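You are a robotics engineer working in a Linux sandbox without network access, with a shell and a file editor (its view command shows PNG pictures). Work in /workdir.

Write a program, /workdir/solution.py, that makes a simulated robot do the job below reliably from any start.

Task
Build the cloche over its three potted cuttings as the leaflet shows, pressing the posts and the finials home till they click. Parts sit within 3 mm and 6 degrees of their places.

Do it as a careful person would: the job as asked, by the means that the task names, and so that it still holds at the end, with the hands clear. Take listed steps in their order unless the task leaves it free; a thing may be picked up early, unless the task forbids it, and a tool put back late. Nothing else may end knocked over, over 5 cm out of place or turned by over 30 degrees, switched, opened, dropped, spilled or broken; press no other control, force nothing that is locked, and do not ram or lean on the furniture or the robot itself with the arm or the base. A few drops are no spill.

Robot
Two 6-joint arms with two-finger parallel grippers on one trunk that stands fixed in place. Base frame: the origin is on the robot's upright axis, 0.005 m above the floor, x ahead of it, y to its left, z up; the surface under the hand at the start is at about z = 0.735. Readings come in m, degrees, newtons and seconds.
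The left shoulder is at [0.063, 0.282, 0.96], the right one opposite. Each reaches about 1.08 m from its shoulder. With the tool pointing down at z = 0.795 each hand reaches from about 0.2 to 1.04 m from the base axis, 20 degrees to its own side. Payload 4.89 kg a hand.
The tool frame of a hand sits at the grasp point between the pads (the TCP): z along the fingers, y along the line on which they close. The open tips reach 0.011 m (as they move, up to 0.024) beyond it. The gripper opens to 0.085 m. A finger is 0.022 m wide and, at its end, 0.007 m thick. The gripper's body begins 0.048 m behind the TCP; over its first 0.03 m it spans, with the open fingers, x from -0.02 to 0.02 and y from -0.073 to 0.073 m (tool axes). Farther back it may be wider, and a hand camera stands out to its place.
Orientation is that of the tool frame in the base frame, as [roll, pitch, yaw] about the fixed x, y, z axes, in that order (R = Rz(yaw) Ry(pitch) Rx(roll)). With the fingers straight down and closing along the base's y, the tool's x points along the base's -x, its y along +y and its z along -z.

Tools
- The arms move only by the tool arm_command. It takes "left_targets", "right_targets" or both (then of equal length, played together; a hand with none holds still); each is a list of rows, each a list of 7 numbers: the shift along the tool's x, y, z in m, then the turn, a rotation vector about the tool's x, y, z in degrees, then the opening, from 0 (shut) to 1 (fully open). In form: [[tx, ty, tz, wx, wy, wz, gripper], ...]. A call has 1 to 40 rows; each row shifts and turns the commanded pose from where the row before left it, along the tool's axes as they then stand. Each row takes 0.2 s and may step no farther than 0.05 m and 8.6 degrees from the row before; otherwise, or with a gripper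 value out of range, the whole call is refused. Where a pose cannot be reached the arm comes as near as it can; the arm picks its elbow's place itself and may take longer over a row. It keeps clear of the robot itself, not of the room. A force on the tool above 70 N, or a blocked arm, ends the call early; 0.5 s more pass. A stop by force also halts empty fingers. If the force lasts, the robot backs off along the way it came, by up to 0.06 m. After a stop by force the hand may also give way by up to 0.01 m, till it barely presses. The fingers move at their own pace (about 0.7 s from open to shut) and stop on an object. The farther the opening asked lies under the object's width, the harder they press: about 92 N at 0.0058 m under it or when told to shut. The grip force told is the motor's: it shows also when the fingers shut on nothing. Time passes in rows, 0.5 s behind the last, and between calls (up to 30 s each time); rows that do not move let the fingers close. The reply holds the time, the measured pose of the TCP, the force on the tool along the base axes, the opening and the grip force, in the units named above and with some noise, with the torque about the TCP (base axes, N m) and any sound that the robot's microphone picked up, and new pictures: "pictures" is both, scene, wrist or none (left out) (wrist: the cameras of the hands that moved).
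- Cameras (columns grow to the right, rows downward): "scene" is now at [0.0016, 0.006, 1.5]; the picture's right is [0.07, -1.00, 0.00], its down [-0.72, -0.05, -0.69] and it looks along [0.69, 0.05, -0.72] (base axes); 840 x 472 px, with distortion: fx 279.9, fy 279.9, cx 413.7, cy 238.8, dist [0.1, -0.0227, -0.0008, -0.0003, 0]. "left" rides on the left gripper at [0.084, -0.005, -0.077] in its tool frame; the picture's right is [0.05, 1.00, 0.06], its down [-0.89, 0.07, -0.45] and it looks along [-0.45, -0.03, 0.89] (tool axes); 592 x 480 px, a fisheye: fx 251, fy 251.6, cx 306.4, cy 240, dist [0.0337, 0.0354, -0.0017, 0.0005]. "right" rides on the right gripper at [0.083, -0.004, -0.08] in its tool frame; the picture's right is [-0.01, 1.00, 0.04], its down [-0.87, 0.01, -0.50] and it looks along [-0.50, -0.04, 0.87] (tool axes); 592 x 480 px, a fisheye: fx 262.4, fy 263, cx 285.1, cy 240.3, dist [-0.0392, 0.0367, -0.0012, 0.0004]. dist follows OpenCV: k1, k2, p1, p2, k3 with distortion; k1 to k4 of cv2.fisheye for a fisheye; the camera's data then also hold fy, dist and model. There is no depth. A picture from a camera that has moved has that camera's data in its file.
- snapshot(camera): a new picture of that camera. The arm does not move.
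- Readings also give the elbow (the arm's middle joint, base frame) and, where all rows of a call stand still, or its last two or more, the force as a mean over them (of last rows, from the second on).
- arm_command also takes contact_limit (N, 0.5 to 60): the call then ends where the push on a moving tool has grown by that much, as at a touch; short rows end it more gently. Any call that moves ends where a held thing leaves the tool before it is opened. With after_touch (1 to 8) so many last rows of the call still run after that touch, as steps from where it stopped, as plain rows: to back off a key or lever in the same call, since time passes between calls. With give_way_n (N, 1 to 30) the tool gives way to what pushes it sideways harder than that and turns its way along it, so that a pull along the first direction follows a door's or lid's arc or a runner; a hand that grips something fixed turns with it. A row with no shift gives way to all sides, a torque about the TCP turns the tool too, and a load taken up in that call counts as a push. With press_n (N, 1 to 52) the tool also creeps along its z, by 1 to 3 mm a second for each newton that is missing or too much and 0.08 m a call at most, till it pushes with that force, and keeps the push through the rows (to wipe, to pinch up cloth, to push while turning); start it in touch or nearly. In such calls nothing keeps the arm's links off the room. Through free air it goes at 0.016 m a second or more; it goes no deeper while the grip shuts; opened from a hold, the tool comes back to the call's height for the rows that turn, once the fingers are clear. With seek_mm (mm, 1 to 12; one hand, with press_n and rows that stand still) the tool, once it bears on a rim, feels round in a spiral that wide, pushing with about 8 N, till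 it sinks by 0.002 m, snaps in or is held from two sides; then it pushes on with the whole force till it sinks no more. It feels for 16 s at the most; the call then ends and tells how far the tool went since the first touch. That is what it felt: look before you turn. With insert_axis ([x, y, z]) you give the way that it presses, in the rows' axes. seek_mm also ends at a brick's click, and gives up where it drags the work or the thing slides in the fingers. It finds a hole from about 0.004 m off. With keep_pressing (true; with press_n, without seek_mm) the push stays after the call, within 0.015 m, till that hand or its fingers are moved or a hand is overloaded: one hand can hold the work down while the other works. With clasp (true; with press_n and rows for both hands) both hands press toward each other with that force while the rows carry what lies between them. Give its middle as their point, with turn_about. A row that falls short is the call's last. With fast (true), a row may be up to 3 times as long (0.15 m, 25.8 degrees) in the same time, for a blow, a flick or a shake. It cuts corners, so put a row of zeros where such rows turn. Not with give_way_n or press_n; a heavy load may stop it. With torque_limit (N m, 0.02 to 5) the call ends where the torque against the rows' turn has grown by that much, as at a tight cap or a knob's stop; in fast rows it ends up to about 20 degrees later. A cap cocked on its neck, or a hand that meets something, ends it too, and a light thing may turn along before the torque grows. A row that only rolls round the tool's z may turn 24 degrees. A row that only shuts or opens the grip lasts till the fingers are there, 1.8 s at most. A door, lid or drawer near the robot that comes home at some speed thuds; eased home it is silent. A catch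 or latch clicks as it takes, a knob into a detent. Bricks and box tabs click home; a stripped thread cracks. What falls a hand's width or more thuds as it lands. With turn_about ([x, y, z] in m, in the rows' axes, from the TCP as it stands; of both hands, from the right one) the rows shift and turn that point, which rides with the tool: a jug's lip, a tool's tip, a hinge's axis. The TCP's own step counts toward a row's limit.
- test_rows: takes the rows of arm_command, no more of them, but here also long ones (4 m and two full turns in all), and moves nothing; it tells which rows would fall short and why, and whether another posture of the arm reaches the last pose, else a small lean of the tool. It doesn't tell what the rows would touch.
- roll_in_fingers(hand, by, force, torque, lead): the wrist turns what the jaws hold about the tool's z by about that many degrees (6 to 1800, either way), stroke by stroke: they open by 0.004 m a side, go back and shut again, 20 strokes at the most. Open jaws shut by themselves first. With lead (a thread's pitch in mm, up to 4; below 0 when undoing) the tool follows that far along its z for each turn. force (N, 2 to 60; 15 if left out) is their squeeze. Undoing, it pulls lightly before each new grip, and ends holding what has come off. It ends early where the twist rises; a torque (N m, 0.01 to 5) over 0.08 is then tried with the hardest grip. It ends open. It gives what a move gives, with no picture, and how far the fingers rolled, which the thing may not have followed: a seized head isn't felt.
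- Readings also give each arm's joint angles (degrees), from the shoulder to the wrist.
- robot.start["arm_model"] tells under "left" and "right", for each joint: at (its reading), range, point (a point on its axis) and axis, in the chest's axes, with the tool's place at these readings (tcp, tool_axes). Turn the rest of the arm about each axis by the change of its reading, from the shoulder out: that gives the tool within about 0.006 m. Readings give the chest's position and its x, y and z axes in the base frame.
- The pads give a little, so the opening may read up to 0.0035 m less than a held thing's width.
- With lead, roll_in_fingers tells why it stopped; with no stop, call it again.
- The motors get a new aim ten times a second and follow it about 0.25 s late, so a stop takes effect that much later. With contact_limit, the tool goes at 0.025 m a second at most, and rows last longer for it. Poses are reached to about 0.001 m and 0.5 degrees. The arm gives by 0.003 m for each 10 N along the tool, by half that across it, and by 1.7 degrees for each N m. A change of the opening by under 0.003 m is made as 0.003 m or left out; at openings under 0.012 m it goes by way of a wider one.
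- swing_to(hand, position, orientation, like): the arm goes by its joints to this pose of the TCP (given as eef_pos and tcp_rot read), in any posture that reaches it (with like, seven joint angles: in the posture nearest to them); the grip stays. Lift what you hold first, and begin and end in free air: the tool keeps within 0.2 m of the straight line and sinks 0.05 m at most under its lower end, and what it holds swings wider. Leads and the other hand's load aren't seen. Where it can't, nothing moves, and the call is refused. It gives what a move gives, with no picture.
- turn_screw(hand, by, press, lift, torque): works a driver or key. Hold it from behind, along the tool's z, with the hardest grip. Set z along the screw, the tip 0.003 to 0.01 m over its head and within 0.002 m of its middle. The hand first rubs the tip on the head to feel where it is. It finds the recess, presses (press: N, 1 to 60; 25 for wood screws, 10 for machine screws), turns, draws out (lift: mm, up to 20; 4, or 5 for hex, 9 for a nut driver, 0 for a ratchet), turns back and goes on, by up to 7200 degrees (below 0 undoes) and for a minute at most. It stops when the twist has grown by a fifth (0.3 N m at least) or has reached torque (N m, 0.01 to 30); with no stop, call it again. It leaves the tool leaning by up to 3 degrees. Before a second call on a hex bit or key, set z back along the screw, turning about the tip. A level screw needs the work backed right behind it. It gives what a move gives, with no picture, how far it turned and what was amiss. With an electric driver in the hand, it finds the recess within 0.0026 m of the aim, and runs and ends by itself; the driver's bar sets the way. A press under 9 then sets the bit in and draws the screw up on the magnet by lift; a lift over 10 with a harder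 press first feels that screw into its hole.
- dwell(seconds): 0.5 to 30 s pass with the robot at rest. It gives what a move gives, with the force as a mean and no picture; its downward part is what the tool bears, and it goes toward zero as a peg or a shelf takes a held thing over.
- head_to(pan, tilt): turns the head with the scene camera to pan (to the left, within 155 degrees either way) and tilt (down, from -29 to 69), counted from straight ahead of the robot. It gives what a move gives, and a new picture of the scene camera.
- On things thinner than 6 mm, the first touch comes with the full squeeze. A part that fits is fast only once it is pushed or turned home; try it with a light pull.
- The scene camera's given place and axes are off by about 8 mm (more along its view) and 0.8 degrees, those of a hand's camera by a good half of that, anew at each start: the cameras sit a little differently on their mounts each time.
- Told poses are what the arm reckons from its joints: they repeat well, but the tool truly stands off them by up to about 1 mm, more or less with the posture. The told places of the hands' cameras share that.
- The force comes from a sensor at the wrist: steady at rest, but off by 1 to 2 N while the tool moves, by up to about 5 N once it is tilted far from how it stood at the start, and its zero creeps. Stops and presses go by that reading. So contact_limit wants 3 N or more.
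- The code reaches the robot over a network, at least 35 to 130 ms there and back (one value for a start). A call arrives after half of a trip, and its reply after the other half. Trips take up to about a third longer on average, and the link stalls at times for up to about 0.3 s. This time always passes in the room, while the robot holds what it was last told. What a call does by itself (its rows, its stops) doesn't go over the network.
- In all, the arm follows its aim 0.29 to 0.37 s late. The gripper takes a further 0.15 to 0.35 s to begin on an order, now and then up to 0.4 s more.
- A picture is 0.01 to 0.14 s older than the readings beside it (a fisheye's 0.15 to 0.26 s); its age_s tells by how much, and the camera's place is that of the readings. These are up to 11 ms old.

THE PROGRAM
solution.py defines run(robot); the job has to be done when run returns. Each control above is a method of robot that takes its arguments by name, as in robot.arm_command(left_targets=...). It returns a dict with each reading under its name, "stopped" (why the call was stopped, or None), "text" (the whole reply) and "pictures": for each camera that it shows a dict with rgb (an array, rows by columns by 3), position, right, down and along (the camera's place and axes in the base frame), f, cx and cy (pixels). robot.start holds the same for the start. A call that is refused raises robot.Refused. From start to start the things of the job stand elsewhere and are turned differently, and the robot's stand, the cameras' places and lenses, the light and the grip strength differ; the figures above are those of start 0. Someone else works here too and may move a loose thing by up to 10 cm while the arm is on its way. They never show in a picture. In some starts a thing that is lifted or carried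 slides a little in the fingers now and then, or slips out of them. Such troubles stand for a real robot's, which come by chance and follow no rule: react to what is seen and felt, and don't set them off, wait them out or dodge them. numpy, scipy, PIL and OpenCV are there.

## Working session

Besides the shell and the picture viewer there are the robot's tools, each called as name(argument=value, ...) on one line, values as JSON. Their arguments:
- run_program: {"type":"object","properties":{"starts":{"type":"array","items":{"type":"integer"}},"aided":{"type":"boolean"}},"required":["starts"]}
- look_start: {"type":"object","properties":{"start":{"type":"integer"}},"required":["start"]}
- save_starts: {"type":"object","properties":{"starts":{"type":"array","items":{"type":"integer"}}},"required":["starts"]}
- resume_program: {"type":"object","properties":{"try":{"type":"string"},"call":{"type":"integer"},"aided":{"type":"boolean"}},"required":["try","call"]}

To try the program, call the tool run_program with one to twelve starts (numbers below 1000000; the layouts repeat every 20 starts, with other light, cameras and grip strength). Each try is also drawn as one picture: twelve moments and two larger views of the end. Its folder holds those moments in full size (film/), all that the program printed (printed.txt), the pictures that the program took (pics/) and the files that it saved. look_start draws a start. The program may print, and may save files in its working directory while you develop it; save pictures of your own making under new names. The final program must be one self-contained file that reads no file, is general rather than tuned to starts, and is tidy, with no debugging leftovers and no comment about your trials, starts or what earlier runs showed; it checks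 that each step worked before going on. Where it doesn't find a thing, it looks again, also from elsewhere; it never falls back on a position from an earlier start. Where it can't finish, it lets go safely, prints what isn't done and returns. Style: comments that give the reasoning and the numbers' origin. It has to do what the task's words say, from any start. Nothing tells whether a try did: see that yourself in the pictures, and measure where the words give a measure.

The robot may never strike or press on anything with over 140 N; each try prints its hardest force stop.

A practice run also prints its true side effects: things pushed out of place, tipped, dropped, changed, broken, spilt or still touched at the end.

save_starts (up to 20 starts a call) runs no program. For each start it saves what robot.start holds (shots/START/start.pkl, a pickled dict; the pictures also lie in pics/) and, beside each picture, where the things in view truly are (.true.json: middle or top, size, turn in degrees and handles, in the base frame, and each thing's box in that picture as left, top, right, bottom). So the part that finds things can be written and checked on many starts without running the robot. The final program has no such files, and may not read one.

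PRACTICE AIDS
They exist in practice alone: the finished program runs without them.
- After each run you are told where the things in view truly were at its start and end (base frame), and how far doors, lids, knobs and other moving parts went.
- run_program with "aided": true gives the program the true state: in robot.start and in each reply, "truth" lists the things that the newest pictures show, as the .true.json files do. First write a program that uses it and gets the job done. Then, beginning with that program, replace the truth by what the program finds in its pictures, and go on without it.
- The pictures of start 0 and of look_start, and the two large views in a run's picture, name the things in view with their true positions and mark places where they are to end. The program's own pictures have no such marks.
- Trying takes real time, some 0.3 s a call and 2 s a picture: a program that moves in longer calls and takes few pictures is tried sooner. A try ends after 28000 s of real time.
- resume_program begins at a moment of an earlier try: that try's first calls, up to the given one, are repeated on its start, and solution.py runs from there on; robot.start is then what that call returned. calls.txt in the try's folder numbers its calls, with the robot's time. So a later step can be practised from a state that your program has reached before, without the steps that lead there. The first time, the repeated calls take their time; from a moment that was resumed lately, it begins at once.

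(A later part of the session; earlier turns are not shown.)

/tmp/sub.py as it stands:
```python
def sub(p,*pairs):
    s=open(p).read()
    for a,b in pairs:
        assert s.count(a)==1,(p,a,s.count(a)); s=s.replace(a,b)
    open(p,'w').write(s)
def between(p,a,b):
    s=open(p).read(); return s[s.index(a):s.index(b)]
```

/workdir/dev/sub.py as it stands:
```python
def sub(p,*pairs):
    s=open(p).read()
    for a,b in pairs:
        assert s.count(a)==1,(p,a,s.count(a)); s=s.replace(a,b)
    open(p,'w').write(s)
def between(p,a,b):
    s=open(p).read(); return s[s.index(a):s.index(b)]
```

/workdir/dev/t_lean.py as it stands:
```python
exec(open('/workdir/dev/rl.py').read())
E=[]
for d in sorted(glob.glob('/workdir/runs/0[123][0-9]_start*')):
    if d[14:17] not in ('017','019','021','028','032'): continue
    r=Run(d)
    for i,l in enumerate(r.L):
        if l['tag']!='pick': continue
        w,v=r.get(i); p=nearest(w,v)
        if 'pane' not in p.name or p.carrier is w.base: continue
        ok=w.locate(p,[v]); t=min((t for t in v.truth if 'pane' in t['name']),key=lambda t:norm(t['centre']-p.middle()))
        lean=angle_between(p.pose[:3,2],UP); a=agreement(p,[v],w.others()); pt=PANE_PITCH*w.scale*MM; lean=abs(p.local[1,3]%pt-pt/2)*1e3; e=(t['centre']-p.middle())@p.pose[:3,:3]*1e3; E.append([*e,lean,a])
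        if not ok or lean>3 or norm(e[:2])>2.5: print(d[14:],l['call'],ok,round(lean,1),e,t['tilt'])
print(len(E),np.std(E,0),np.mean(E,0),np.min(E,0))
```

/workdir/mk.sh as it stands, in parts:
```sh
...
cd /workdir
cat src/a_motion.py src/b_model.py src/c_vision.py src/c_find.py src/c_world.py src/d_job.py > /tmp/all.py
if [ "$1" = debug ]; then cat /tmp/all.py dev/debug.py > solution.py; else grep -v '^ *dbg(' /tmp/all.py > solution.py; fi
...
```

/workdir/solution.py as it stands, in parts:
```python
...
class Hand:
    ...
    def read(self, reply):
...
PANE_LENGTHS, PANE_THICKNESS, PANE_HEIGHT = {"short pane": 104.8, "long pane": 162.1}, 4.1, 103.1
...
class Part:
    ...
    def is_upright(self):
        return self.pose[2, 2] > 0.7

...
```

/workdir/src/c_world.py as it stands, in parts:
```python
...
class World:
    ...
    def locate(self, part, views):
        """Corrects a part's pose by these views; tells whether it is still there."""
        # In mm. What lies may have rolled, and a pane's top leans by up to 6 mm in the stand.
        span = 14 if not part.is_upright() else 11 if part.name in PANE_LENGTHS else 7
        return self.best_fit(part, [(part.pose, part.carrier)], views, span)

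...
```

resume_program(try="031_start159", call=254, aided=true)

```text
start 159: the program ran to its end; ended at 1087 s after 275 calls; force stops 0; side effects: none; picture: runs/034_start159/film.png
truly, at the start (base frame, m): cloche base middle [0.788, 0.103, 0.747], turned -2.0 degrees; potted coleus cutting middle [0.922, 0.254, 0.777], turned 46.0 degrees; potted coleus cutting middle [0.913, -0.096, 0.777], turned -120.0 degrees; potted coleus cutting middle [0.639, 0.176, 0.777], turned -27.0 degrees; short acrylic pane middle [0.862, -0.255, 0.794], turned 106.0 degrees; short acrylic pane middle [0.895, -0.246, 0.794], turned 106.0 degrees; long acrylic pane middle [0.928, -0.237, 0.794], turned 106.0 degrees; long acrylic pane middle [0.96, -0.228, 0.794], turned 106.0 degrees; cloche top frame middle [0.74, -0.099, 0.742], turned -114.0 degrees; cloche roof middle [0.798, 0.292, 0.774], turned -96.0 degrees; grooved post middle [0.613, 0.45, 0.807], turned 78.0 degrees; grooved post middle [0.62, 0.403, 0.807], turned 41.0 degrees; grooved post middle [0.628, 0.356, 0.807], turned -139.0 degrees; grooved post middle [0.635, 0.309, 0.807], turned 41.0 degrees; brass finial middle [0.688, -0.255, 0.743], turned 93.0 degrees; brass finial middle [0.614, -0.197, 0.743], turned 152.0 degrees
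truly, at the end (base frame, m): cloche base middle [0.738, 0.101, 0.747], turned -15.0 degrees; potted coleus cutting middle [0.738, 0.101, 0.785], turned -14.0 degrees; potted coleus cutting middle [0.691, 0.114, 0.785], turned -75.0 degrees; potted coleus cutting middle [0.786, 0.089, 0.785], turned -72.0 degrees; short acrylic pane middle [0.656, 0.123, 0.811], turned -105.0 degrees; short acrylic pane middle [0.821, 0.079, 0.811], turned -105.0 degrees; long acrylic pane middle [0.723, 0.045, 0.811], turned 165.0 degrees; long acrylic pane middle [0.752, 0.155, 0.811], turned -15.0 degrees; cloche top frame middle [0.738, 0.101, 0.871], turned 165.0 degrees; cloche roof middle [0.739, 0.102, 0.909], turned 165.0 degrees; grooved post middle [0.641, 0.067, 0.81], turned -15.0 degrees; grooved post middle [0.67, 0.177, 0.81], turned 165.0 degrees; grooved post middle [0.806, 0.024, 0.81], turned 166.0 degrees; grooved post middle [0.835, 0.134, 0.81], turned 166.0 degrees; brass finial middle [0.666, 0.121, 0.944], turned 165.0 degrees; brass finial middle [0.813, 0.082, 0.944], turned 166.0 degrees
Setback: the long pane is not where it was.
The cloche is built.
```

```bash
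cd /workdir; grep -E "pane stand|long pane|STAND|dragged|SETBACK|frame" runs/034_start159/dbg.txt | grep -v "stock frame" | head -34 | cut -c1-140
```

```text
 276 stock pane stand [ 869.6 -252.9  735.3] 0.64 
 276 stock long pane [ 880.5 -249.4  743.1] 0.52 err [ 2.5  1.4 -0.1] yaw -0.3 tilt 4
 276 stock long pane [ 918.8 -239.2  743.1] 0.63 err [-0.8  0.2 -0.1] yaw -0.5 tilt 0
 278 locate long pane True 0.59 moved [ 0.2 -0.1] err [ 2.3  1.5 -0.1] yaw -0.5 tilt 4
 282 grip long pane right 3.5 18.5 [-0.3  0.5 -0. ] [-0. -0.  0.] posture 0.75 -0 77 lean 0
 282 dragged [-5.4 -1.5]
 284 STAND [5.4 1.5] [4.7 1.3] [-1.   0.3 -0.6]
 287 held long pane 0.73 [-0.  0.  0.] err [-0.9 -0.2 -0.7] yaw -0.1 tilt 0
 295 touch long pane 0.06
 298 SET long pane True 0.67 err [-1.5 -0.1  0.1] yaw -0.4 tilt 0
 300 locate long pane False 0.2 moved [0. 0.] err [-5.1 -0.5 -0.1] yaw -0.5 tilt 5 BIG
 300 SETBACK the long pane is not where it was
 320 stock pane stand [ 867.4 -253.4  735.3] 0.61 
 320 stock long pane [724.   46.3 759.9] 0.57 err [-1.  -0.3  0.1] yaw -0.3 tilt 0
 320 stock long pane [ 909.8 -240.9  743.1] 0.46 err [ 3.2  0.9 -0.1] yaw -0.1 tilt 5 BIG
 322 locate long pane True 0.55 moved [-0.2 -0.1] err [ 3.4  1.1 -0.1] yaw -0.2 tilt 5 BIG
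 326 grip long pane right 3.5 18.2 [-0.4  1.  -0. ] [-0.3 -0.   0.1] posture 0.79 -15 -108 lean 16
 326 dragged [-7.5 -2. ]
 328 STAND [7.5 2. ] [7.3 1.5] [-0.5 -0.4 -0.3]
 331 held long pane 0.46 [-0.  0.  0.] err [-1.8 -0.4 -0.7] yaw -0.4 tilt 0
 342 touch long pane 0.48
 345 SET long pane True 0.83 err [-1.6 -0.3  0.1] yaw -0.2 tilt 0
 363 stock pane stand [ 867.8 -253.9  735.3] 0.72 
 363 stock long pane [723.9  45.2 759.9] 0.67 err [-0.9 -0.2  0.1] yaw -0.3 tilt 0
 363 stock long pane [753.  155.6 759.9] 0.68 err [-1.  -0.6  0.1] yaw -0.3 tilt 0
 370 locate frame True 0.69 moved [0.2 0.5] err [-0.6 -0.2 -0.3] yaw 0.5 tilt 0
 374 grip frame left 20.9 21.7 [ 0.1 -0.4 -0.2] [-0.2 -0.  -0.2] posture 0.70 -0 -94 lean 0
 377 held frame 0.51 [-0. -0.  0.] err [-0.1  0.4 -0.8] yaw -0.1 tilt 0
 384 touch frame 0.1
 387 SET frame True 0.67 err [ 0.4  0.6 -0.7] yaw -0.2 tilt 0
```

```bash
cd /workdir; export OMP_NUM_THREADS=1; python - <<'E'
exec(open('dev/sub.py').read())
sub('src/c_world.py',('leans by up to 6 mm','leans by up to 9 mm'),('span = 14 if not part.is_upright() else 11 if part.name in PANE_LENGTHS else 7','span = 7 if part.is_upright() and part.name not in PANE_LENGTHS else 14'))
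sub('dev/t_lean.py',("'028','032'","'028','032','034'"))
E
./mk.sh debug; python dev/t_lean.py; ./mk.sh; awk 'length>100{print FILENAME": "FNR": "length}' solution.py; grep -c "dbg" solution.py; cp solution.py final_v3.py; rm -rf /tmp/src_v5; cp -r src /tmp/src_v5
```

```text
1857 solution.py
017_start22 384 True 4.9 [-1.12 -1.71  1.12] 3
017_start25 265 False 0.8 [-1.15  2.71  1.95] 0
021_start62 319 True 9.2 [-0.9  -4.5   1.67] 5
034_start159 278 True 11.2 [ 1.24  8.38 -0.44] 4
034_start159 300 False 0.0 [-0.83 -5.04 -0.44] 5
034_start159 322 True 9.5 [-5.65  6.01 -0.44] 5
125 [0.83 1.26 0.63 1.59 0.11] [-0.11 -0.    0.45  0.9   0.7 ] [-5.65 -5.04 -0.49  0.01  0.07]
1792 solution.py
0
```

```bash
cd /workdir; export OMP_NUM_THREADS=1; python - <<'E'
exec(open('dev/sub.py').read())
sub('src/c_world.py',('span = 7 if part.is_upright() and part.name not in PANE_LENGTHS else 14','span = 14 if not part.is_upright() else 11 if part.name in PANE_LENGTHS else 7'))
E
./mk.sh debug; python dev/t_lean.py; ./mk.sh; awk 'length>100{print FILENAME": "FNR": "length}' solution.py; grep -c "dbg" solution.py; cp solution.py final_v3.py; rm -rf /tmp/src_v5; cp -r src /tmp/src_v5
```

```text
1857 solution.py
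017_start22 384 True 4.9 [-1.11 -1.71  1.12] 3
021_start62 319 True 9.2 [-0.9  -4.5   1.67] 5
034_start159 278 True 11.2 [ 1.23  8.39 -0.44] 4
034_start159 300 False 0.0 [-0.83 -5.04 -0.44] 5
034_start159 322 True 9.5 [-5.65  6.01 -0.44] 5
125 [0.82 1.24 0.63 1.6  0.1 ] [-0.1  -0.02  0.45  0.91  0.71] [-5.65 -5.04 -0.49  0.01  0.07]
1792 solution.py
0
```

```bash
cd /workdir && ls && cmp solution.py final_v3.py && echo same && wc -l solution.py && python -c "import ast;ast.parse(open('solution.py').read())"
```

```text
__pycache__
dbg.txt
dev
final_v1.py
final_v2.py
final_v3.py
mk.sh
pics
runs
shots
solution.py
src
start0
sum.py
same
1792 solution.py
```

```bash
cd /workdir && sed -n 1,520p solution.py
```

```text
"""Builds the cloche over its three potted cuttings, in the order of the leaflet.

The hands' cameras map the table. The base, seen from all round, gives the table's height,
the kit's scale and the errors of the cameras' mounts. Then each part is looked at closely,
gripped, lowered into its seat by feel, pressed till it clicks if it is a post or a finial,
and looked at again. After any setback the hands are freed and the table is mapped anew.
"""

import cv2
import numpy as np
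from numpy.linalg import inv, norm
from scipy import ndimage
from scipy.optimize import least_squares
from scipy.spatial import ConvexHull
from scipy.spatial.transform import Rotation

MM = 0.001
UP = np.array([0.0, 0.0, 1.0])


class Setback(Exception):
    """A step did not work out, but may be tried again."""


class GiveUp(Exception):
    """The job cannot be carried on."""


# ---------------------------------------------------------------------------
# Poses: 4 x 4 matrices, in metres and degrees
# ---------------------------------------------------------------------------

def unit(v):
    return v / (norm(v, axis=-1, keepdims=True) + 1e-12)


def make_pose(place=(0, 0, 0), axes=np.eye(3)):
    pose = np.eye(4)
    pose[:3, :3], pose[:3, 3] = axes, place
    return pose


def shift(x=0.0, y=0.0, z=0.0):
    return make_pose((x, y, z))


def turn(x=0.0, y=0.0, z=0.0):
    """The turn with this rotation vector."""
    return make_pose(axes=cv2.Rodrigues(np.radians([x, y, z]))[0])


def swivel(point, yaw):
    """The turn about the upright through this point."""
    return shift(*point) @ turn(z=yaw) @ shift(*-point)


def turn_vector(pose):
    return Rotation.from_matrix(pose[:3, :3]).as_rotvec(degrees=True)


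def apply(pose, points):
    return np.asarray(points) @ pose[:3, :3].T + pose[:3, 3]


def bearing(v):
    return np.degrees(np.arctan2(v[1], v[0]))


def angle_between(a, b):
    return np.degrees(np.arctan2(norm(np.cross(a, b)), np.dot(a, b)))


def distance(a, b):
    return norm(a[:3, 3] - b[:3, 3])


def turn_between(a, b):
    return norm(turn_vector(inv(a) @ b))


FINGERS_DOWN = turn(y=180)


def tool_axes(yaw=0.0, lean=0.0):
    """Fingers down and the camera behind them; a lean points the fingers ahead."""
    return turn(z=yaw) @ turn(y=-lean) @ FINGERS_DOWN


# ---------------------------------------------------------------------------
# The arms
# ---------------------------------------------------------------------------

FULL_OPENING = 0.085
MAX_STRETCH = 0.803     # shoulder to wrist; the links add up to 0.817, the arm stops 10 mm short
MAX_ROLL = 170          # the last joint's range is 175 degrees either way
ROW_STEP, ROW_TURN, MAX_ROWS = 0.045, 8.2, 40      # just inside the limits of arm_command
GIVE_ALONG, GIVE_ACROSS = 0.3 * MM, 0.15 * MM      # how far the arm gives for each newton
TOUCH = 4.0             # N; the force reading is off by up to 2 N while the tool moves


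def tip_reach(opening):
    """How far the fingertips stand beyond the TCP: 24 mm shut, 11 mm open, on an arc."""
    return 0.024 - 0.013 * (opening / FULL_OPENING) ** 2.8


class Hand:
    """One arm with its gripper: its readings, what it can reach, and its moves."""

    def __init__(self, robot, side):
        self.robot, self.side = robot, side
        self.sign = 1 if side == "left" else -1
        model = robot.start["arm_model"][side]
        self.shoulder = np.add(robot.start["chest position"], model["point"][0])
        self.mount = np.zeros(6)        # correction of the camera's told place, see View
        self.sounds = []
        self.read(robot.start)
        self.aim = self.pose            # the commanded pose, from which the rows step on
        self.opening = min(self.width, FULL_OPENING)

    def read(self, reply):
        axes = Rotation.from_euler("xyz", reply[self.side + "_tcp_rot"], degrees=True)
        self.pose = make_pose(reply[self.side + "_eef_pos"], axes.as_matrix())
        self.width = reply[self.side + "_width"]
        self.squeeze = reply[self.side + "_grip_force"]
        self.force = np.array(reply.get(self.side + "_mean force",
                                        reply[self.side + "_wrist_force"]))
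        self.torque = np.array(reply[self.side + "_torque"])
        if reply.get("heard"):
            self.sounds.append(str(reply["heard"]))

    def wrist(self, place, along):
        """The wrist's two joint centres and two axes, for a TCP and a finger direction.

        From arm_model: the last two axes cross 0.242 m behind the TCP and 0.134 m
        beside the arm's plane, and the axis before them lies 0.1 m farther back.
        """
        outer = place - 0.242 * along
        out = outer - self.shoulder
        swing = np.arctan2(out[1], out[0]) + self.sign * np.arcsin(min(1, 0.134 / norm(out[:2])))
        across = np.array([-np.sin(swing), np.cos(swing), 0.0])
        link = unit(np.cross(along, across))
        return outer, outer - 0.1 * link, across, link

    def posture(self, pose):
        """The arm's stretch, the wrist's sideways bend and its roll at this pose."""
        _, inner, across, link = self.wrist(pose[:3, 3], pose[:3, 2])
        roll = bearing([-pose[:3, 0] @ link, pose[:3, 1] @ link])
        return norm(inner - self.shoulder), angle_between(pose[:3, 2], across) - 90, roll

    def drawn_in(self, pose, stretch=MAX_STRETCH):
        """This pose, moved level towards the shoulder till it is within reach."""
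        for _ in range(4):
            excess = self.posture(pose)[0] - stretch
            if excess <= 0:
                break
            pose = shift(*(excess * unit(self.shoulder[:2] - pose[:2, 3]))) @ pose
        return pose

    def spheres(self, pose, opening):
        """Centres and radii of balls that fill the fingers, the body, the camera and the wrist."""
        half, tip = opening / 2, tip_reach(opening)
        balls = [(0, 0, z, 0.04) for z in np.arange(-0.125, -0.25, -0.03)]
        balls += [(0, 0, -0.07, 0.025), (-0.04, 0, -0.1, 0.024),
                  (0.05, 0, -0.115, 0.015), (0.086, -0.003, -0.097, 0.022)]
        for s in (-1, 1):
            for x in (-0.0065, 0.0065):
                balls += [(x, s * (half + 0.004), tip - 0.004, 0.005),
                          (x, s * (half + 0.008), tip - 0.014, 0.007),
                          (x, s * (half + 0.008), tip - 0.028, 0.007),
                          (1.5 * x, s * (half + 0.008), tip - 0.046, 0.01),
                          (1.5 * x, s * (half + 0.025), tip - 0.05, 0.01),
                          (1.5 * x, s * (half * 0.6 + 0.04), tip - 0.072, 0.012),
                          (1.5 * x, s * (half * 0.2 + 0.056), tip - 0.094, 0.012)]
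        balls = np.array(balls)
        outer, inner, across, _ = self.wrist(pose[:3, 3], pose[:3, 2])
        links = [outer, (outer + inner) / 2] + [inner + self.sign * d * across
                                                for d in (0, 0.065, 0.13)]
        return (np.vstack([apply(pose, balls[:, :3]), links]),
                np.r_[balls[:, 3], np.full(len(links), 0.06)])

    def line(self, start, end, step):
        """Poses along a straight line; the wrist rolls the way that keeps it within its range."""
        rolls = self.posture(start)[2], self.posture(end)[2]
        count = max(1, int(np.ceil(distance(start, end) / step)))
        while True:
            poses = [start]
            for t in np.arange(1, count) / count:
                mixed = (1 - t) * start + t * end
                place, along = mixed[:3, 3], unit(mixed[:3, 2])
                link = self.wrist(place, along)[3]
                axes = np.column_stack([-link, np.cross(link, along), along])
                poses.append(make_pose(place, axes) @ turn(z=(1 - t) * rolls[0] + t * rolls[1]))
            poses.append(end)
            worst = max(turn_between(a, b) for a, b in zip(poses, poses[1:]))
            if worst <= ROW_TURN:
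                return poses[1:]
            count = max(count + 1, int(count * worst / ROW_TURN))

    def play(self, poses, **options):
        """Runs through these poses, a row each; returns why it was stopped, or None."""
        for first in range(0, len(poses), MAX_ROWS):
            path = [self.aim] + poses[first:first + MAX_ROWS]
            steps = [inv(a) @ b for a, b in zip(path, path[1:])]
            rows = [np.r_[s[:3, 3], turn_vector(s), self.opening / FULL_OPENING].tolist()
                    for s in steps]
            reply = self.robot.arm_command(**{self.side + "_targets": rows}, **options)
            self.read(reply)
            if reply["stopped"]:
                self.aim = self.stopping_place(path)
                return reply["stopped"]
            self.aim = path[-1]
        return None

    def stopping_place(self, path):
        """After a stop the commanded pose lies on the path, as far along as the tool got."""
        places = [a @ turn(*(t * turn_vector(inv(a) @ b))) + shift(*(t * (b - a)[:3, 3])) - shift()
                  for a, b in zip(path, path[1:])
                  for t in [np.clip((self.pose - a)[:3, 3] @ (b - a)[:3, 3]
                                    / (distance(a, b) ** 2 + 1e-12), 0, 1)]]
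        nearest = min(places, key=lambda place: distance(place, self.pose))
        return nearest if self.is_at(nearest) else self.pose

    def is_at(self, pose):
        """Whether the tool is at this pose, but for the play of the joints."""
        return distance(pose, self.pose) < 2 * MM and turn_between(pose, self.pose) < 1

    def move(self, *corners, step=ROW_STEP, rest=0, **options):
        """Straight moves through these poses, with a still row at each corner to keep it sharp."""
        poses = [self.aim]
        for corner in corners:
            poses += self.line(poses[-1], corner, step) + [corner]
        return self.play(poses[1:-1] + [poses[-1]] * rest, **options)

    def settle(self, pose, points, within):
        """Brings these points of the tool's frame to within so much of their level places.

        Each joint sticks a little short of its aim or beyond it, by chance, and ignores
        small corrections. So the tool backs off and comes anew till it happens to be close.
        """
        self.move(pose)
        for attempt in range(12):
            miss = norm((apply(self.pose, points) - apply(pose, points))[:, :2], axis=1).max()
            if miss < within * (1 + attempt / 12):
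                break
            # A miss that keeps coming back is no chance, so a share of each one is corrected.
            error = inv(self.aim) @ self.pose
            self.aim = self.aim @ shift(*(0.3 * error[:3, 3])) @ turn(*(0.3 * turn_vector(error)))
            side = (-1) ** attempt
            away = shift(0, side * 2.5 * MM, 4 * MM) @ pose @ turn(0.6 * side, 0.6, side)
            self.play([away, away, pose])

    def sink(self, depth, step, limit=TOUCH):
        """Goes down by this much or till the tool touches something; tells whether it did."""
        return self.move(shift(z=-depth) @ self.aim, step=step, contact_limit=limit) is not None

    def tare(self):
        """Takes the sensor's zero, in free air and with whatever the hand holds."""
        self.play([self.aim] * 3)
        self.zero = self.force, self.torque

    def push(self):
        return self.force - self.zero[0]

    def twist(self, point):
        """The torque on the tool about the upright through this point."""
        return (self.torque - self.zero[1] + np.cross(self.pose[:3, 3] - point, self.push()))[2]

    def relax(self):
        """Takes the load off the arm by aiming where the tool is."""
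        self.move(make_pose(self.pose[:3, 3], self.aim[:3, :3]), step=8 * MM)

    def grips(self, width):
        """Whether the fingers press on something this wide; the pads give by up to 1 mm."""
        return self.squeeze > 3 and abs(self.width - width) < 2.5 * MM

    def set_opening(self, opening):
        self.opening = float(np.clip(opening, 0, FULL_OPENING))
        self.play([self.aim])


# ---------------------------------------------------------------------------
# The kit. Sizes are in mm, measured on the parts; all of them share one scale.
# A part's origin is the middle of its foot, its x runs along it and its z up.
# ---------------------------------------------------------------------------

CORNERS = [(1, 1), (-1, 1), (-1, -1), (1, -1)]
BASE_LENGTH, BASE_WIDTH, BASE_TOP = 202.0, 144.9, 24.7
SOCKET_X, SOCKET_Y = 85.9, 57.3
SOCKETS = [(a * SOCKET_X, b * SOCKET_Y) for a, b in CORNERS]
WELL_PITCH, WELL_FLOOR = 49.4, 7.5
POST_WIDTH, TENON, POST_SHOULDER, POST_LENGTH = 19.0, 15.2, 119.7, 131.5
PANE_LENGTHS, PANE_THICKNESS, PANE_HEIGHT = {"short pane": 104.8, "long pane": 162.1}, 4.1, 103.1
FRAME_BAR, FRAME_HEIGHT, ROOF_LIP = 20.8, 13.4, 6.2
FRAME_FOOT, ROOF_FOOT = 129.9, 136.5    # over the table, once they are seated
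RIDGE_TOP, RIDGE_PIN_X, RIDGE_PIN = 58.1, 76.3, 9.5
FINIAL_RADIUS, FINIAL_LENGTH = 7.65, 29.7
POST_PITCH, POST_FLOOR = 47.7, 6.9      # in their stand
PANE_PITCH, PANE_FLOOR = 34.1, 7.8
COVERS = ("roof", "frame")              # the parts that hide all under them, from the top


def block(length, width, low, high, x=0.0, y=0.0):
    return [(x + a * length / 2, y + b * width / 2, z) for a, b in CORNERS for z in (low, high)]


def ring(radius, z, x=0.0, y=0.0, sides=20):
    return [(x + radius * np.cos(a), y + radius * np.sin(a), z)
            for a in np.arange(sides) * 2 * np.pi / sides]


class Solid:
    """A convex piece of a part."""

    def __init__(self, stuff, corners):
        self.stuff, self.corners = stuff, corners
        self.hull = ConvexHull(corners)
        self.planes = np.unique(self.hull.equations.round(7), axis=0)
        self.middle = (corners.max(0) + corners.min(0)) / 2
        self.half = (corners.max(0) - corners.min(0)) / 2

    def distance(self, points):
        """A close lower bound of the distance to these points; below 0 inside."""
        to_faces = (points @ self.planes[:, :3].T + self.planes[:, 3]).max(-1)
        to_box = norm(np.maximum(abs(points - self.middle) - self.half, 0), axis=-1)
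        return np.where(to_box > 0, np.maximum(to_faces, to_box), to_faces)

    def hides(self, eye, points):
        """Which of these points lie behind the solid."""
        near = self.planes[:, :3] @ eye + self.planes[:, 3]
        far = points @ self.planes[:, :3].T + self.planes[:, 3]
        crossing = near / (near - far + 1e-15)
        entry = np.where(near > far, crossing, 0).max(1, initial=0)
        return entry < np.where(near > far, 1, crossing).min(1, initial=1)

    def edges(self):
        """The ends of each edge, and the normals of the two faces that meet in it."""
        normals = self.hull.equations[:, :3]
        for face, neighbours in enumerate(self.hull.neighbors):
            for across, other in enumerate(neighbours):
                if other > face and normals[face] @ normals[other] < 0.9999:
                    ends = self.corners[np.delete(self.hull.simplices[face], across)]
                    yield ends[0], ends[1], normals[face], normals[other]


def edge_samples(solids, markings):
    """Points along a part's edges, each with the edge's direction and its faces' normals."""
    edges = [edge for solid in solids if solid.stuff not in ("leaf", "glass")
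             for edge in solid.edges() if norm(edge[1] - edge[0]) > 0.5 * MM]
    edges += [(a, b, *[UP if a[2] else -UP] * 2)
              for line in markings for a, b in zip(line, np.roll(line, -1, 0))]
    samples = []
    for a, b, left, right in edges:
        # Short edges tell as much about a pose as long ones, so they are sampled more densely.
        count = max(1, round(0.6 * (norm(b - a) / MM) ** 0.7))
        samples += [(a + (b - a) * (i + 1) / (count + 1), unit(b - a), left, right)
                    for i in range(count)]
    samples = np.array(samples)
    points, _, left, right = samples.transpose(1, 0, 2)
    covered = [solid.distance(points + (one - other / 2) * 0.2 * MM) < 0
               for solid in solids for one, other in ((left, right), (right, left))]
    return samples[~np.any(covered, 0)]


def kit_solids():
    """Each part as convex pieces. Leaves and the roof's glass hide things but have no edges."""
    ribs = [block(6.7, 6.7, TENON, POST_SHOULDER, a * 6.05, b * 6.05) for a, b in CORNERS]
    post = ribs + [block(7.6, 7.6, TENON, POST_SHOULDER), block(10.9, 10.9, 0, TENON),
                   ring(2.9, POST_SHOULDER, sides=10) + ring(2.9, 128.2, sides=10)
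                   + ring(1.3, POST_LENGTH, sides=10)]
    frame = [bar for s in (-1, 1) for bar in (
        block(2 * SOCKET_X + FRAME_BAR, FRAME_BAR, 0, FRAME_HEIGHT, y=s * SOCKET_Y),
        block(FRAME_BAR, 2 * SOCKET_Y + FRAME_BAR, 0, FRAME_HEIGHT, x=s * SOCKET_X))]
    rafters = [block(3.4, 0.1, 9.7, 12.7, x, s * 59) + block(3.4, 0.1, 48.5, 51.5, x, s * 8)
               for x in (-86.2, -29.8, 29.8, 86.2) for s in (-1, 1)]
    roof = rafters + [block(179, 121.7, ROOF_LIP, 12.8), block(179, 17.1, 49.3, RIDGE_TOP),
                      block(64, 11, RIDGE_TOP, 76.5)]
    pins = [ring(2.5, RIDGE_TOP, x, sides=10) + ring(2.5, RIDGE_TOP + RIDGE_PIN, x, sides=10)
            for x in (-RIDGE_PIN_X, RIDGE_PIN_X)]
    return {
        "base": {"paint": [block(BASE_LENGTH, BASE_WIDTH, 0, BASE_TOP)]},
        "pot": {"clay": [ring(13.7, 0) + ring(18.9, 33) + ring(20.2, 46.8)],
                "leaf": [(ring(17, 46.8) + ring(19, 70) + ring(12, 85))[::2]]},
        "post": {"steel": post},
        **{name: {"acrylic": [block(length, PANE_THICKNESS, 0, PANE_HEIGHT)]}
           for name, length in PANE_LENGTHS.items()},
        "frame": {"paint": frame},
        "roof": {"paint": roof, "steel": pins,
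                 "glass": [block(168, 116, 7, 8) + block(168, 15, 46, 47)]},
        "finial": {"brass": [ring(7.3, 0) + ring(7.3, 18.5) + ring(0.8, FINIAL_LENGTH)]},
        "post stand": {"wood": [block(200, 46, 0, 21.5)]},
        "pane stand": {"wood": [block(95, 137.5, 0, 28.2)]},
    }


def kit_markings():
    """The rims of the holes in the parts' tops and feet."""
    return {"base": [block(12.5, 12.5, BASE_TOP, BASE_TOP, x, y)[::2] for x, y in SOCKETS]
            + [ring(17.1, BASE_TOP, i * WELL_PITCH) for i in (-1, 0, 1)],
            "frame": [ring(3.9, FRAME_HEIGHT, x, y, sides=10) for x, y in SOCKETS],
            "finial": [ring(3.6, 0, sides=14)]}


NOWHERE = shift(z=-10)      # where a part is put that has not been found


def grips_at(height, beyond, leans, y=0.0):
    """Grips from above on a point that lies this far beyond the TCP, with these leans."""
    return [shift(0, y * MM, height * MM) @ tool_axes(0, lean) @ shift(z=-beyond * MM)
            for lean in leans]


class Kind:
    """What the parts of one name have in common.

    turns: in how many ways round it looks the same. width: where it is gripped.
    room: by how much more the fingers open. squeeze: by how much less they shut.
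    grips: poses of the tool on it. seats: its poses on the base.
    lift: how far it rises before it is free. depth: how far it sinks into its seat.
    feet: the points that have to find their way in. play: by how much they may miss.
    """

    def __init__(self, name, scale, turns=2, width=0, room=18, squeeze=None, grips=(),
                 seats=(), lift=10, depth=0, feet=((0, 0, 0),), play=0.4, clicks=False):
        def scaled(pose):
            return make_pose(pose[:3, 3] * scale, pose[:3, :3])

        size = scale * MM
        self.name, self.clicks = name, clicks
        self.solids = [Solid(stuff, np.array(corners) * size)
                       for stuff, pieces in kit_solids()[name].items() for corners in pieces]
        self.edges = edge_samples(self.solids, [np.array(line) * size
                                                for line in kit_markings().get(name, [])])
        self.corners = np.vstack([solid.corners for solid in self.solids])
        self.turns = [turn(z=360 * i / turns) for i in range(turns)]
        self.width, self.opening = width * size, width * size + room * MM
        self.shut = 0.0 if squeeze is None else self.width - squeeze * MM
        self.grips = [way @ scaled(grip) for way in self.turns for grip in grips]
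        self.seats = [shift(x * size, y * size, z * size) @ turn(z=yaw) for x, y, z, yaw in seats]
        self.lift, self.depth, self.play = lift * size, depth * size, play * MM
        self.feet, self.height = np.array(feet) * size, self.corners[:, 2].max()
        self.lying = shift(-self.height / 2, 0, self.width / 2) @ turn(y=90)    # its top towards x

    def lying_grips(self, leans, backs=(0.05,)):
        """Grips on the lying part, with the hand leaning over its top (below 0: over its foot).

        The lower corner of the 22 mm wide pads is 2 mm off the table. They reach so far back
        from the top, but end 2 mm short of the foot, to clear the table once the part stands.
        """
        grips = []
        for start in sorted({max(2 * MM, self.height - back) for back in backs}):
            for lean in leans:
                along, rise, _ = 0.011 * abs(turn(z=lean)[:3, 0])
                tips = shift(self.width / 2 - 2 * MM - rise, 0, start + along + 6 * MM * (lean < 0))
                grips += [tips @ turn(y=-90) @ tool_axes(0, -lean) @ shift(z=-tip_reach(0))
                          @ turn(z=yaw) for yaw in (0, 180)]
        return grips


def make_kit(scale):
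    pane = dict(width=4.15, grips=grips_at(PANE_HEIGHT - 12, 10, (0, 8, 16)), lift=26,
                depth=FRAME_FOOT - BASE_TOP, play=0.35)
    handling = {
        # 4 mm of squeeze are some 30 N, on the pot's rim alone; with under 2 mm the jaws hunt.
        "pot": dict(turns=24, width=40.2, room=16.5, squeeze=4, depth=BASE_TOP - WELL_FLOOR,
                    grips=grips_at(39, 11, range(0, 61, 10)), play=1.0,
                    seats=[(i * WELL_PITCH, 0, WELL_FLOOR, 0) for i in (-1, 0, 1)]),
        "post": dict(turns=4, width=19, room=14, grips=grips_at(100, 11, (0, 10, 20)), lift=20,
                     seats=[(x, y, BASE_TOP - TENON, 0) for x, y in SOCKETS], depth=TENON,
                     play=0.5, clicks=True),
        "short pane": dict(pane, seats=[(s * SOCKET_X, 0, BASE_TOP, 90) for s in (-1, 1)],
                           feet=[(s * 52, 0, 0) for s in (-1, 1)]),
        "long pane": dict(pane, seats=[(0, s * SOCKET_Y, BASE_TOP, 0) for s in (-1, 1)],
                          feet=[(s * 81, 0, 0) for s in (-1, 1)]),
        "frame": dict(width=20.9, grips=grips_at(2, 24, (0,), y=SOCKET_Y), play=0.7,
                      seats=[(0, 0, FRAME_FOOT, 0)], depth=POST_LENGTH - POST_SHOULDER,
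                      feet=[(x, y, 0) for x, y in SOCKETS]),
        "roof": dict(width=11.4, grips=grips_at(69, 17, (0, 10, 20)) + grips_at(72, 17, (30, 40)),
                     seats=[(0, 0, ROOF_FOOT, 0)], depth=ROOF_LIP,
                     feet=[(s * 74, 0, 0) for s in (-1, 1)]),
        "finial": dict(turns=24, width=2 * FINIAL_RADIUS, room=14, grips=grips_at(4, 24, (0,)),
                       seats=[(s * RIDGE_PIN_X, 0, ROOF_FOOT + RIDGE_TOP, 0) for s in (-1, 1)],
                       depth=RIDGE_PIN, clicks=True),
    }
    return {name: Kind(name, scale, **handling.get(name, {})) for name in kit_solids()}


class Part:
    """One thing. Its pose is kept relative to what carries it: a hand, a stand or the base."""

    def __init__(self, kind, local, carrier=None):
        self.kind, self.name = kind, kind.name
        self.local, self.carrier = local, carrier
        self.haunts = []    # (pose, carrier): where it may be if it is lost from the hand
        self.is_laid_handy = False

    @property
    def pose(self):
        return self.local if self.carrier is None else self.carrier.pose @ self.local

    def put(self, pose, carrier=None):
        self.carrier = carrier
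        self.local = pose if carrier is None else inv(carrier.pose) @ pose

    def is_found(self):
        return self.pose[2, 3] > 0

    def is_upright(self):
        return self.pose[2, 2] > 0.7

    def is_fallen_post(self):
        return self.name == "post" and self.carrier is None

    def grips(self):
        """The grips by which it can be set upright."""
        return self.kind.grips if self.is_upright() else self.kind.lying_grips((30, 45, 60))

    def shifting_grips(self):
        """The grips by which it can be put elsewhere as it stands or lies, even from a corner."""
        kind = self.kind
        if not self.is_upright():
```

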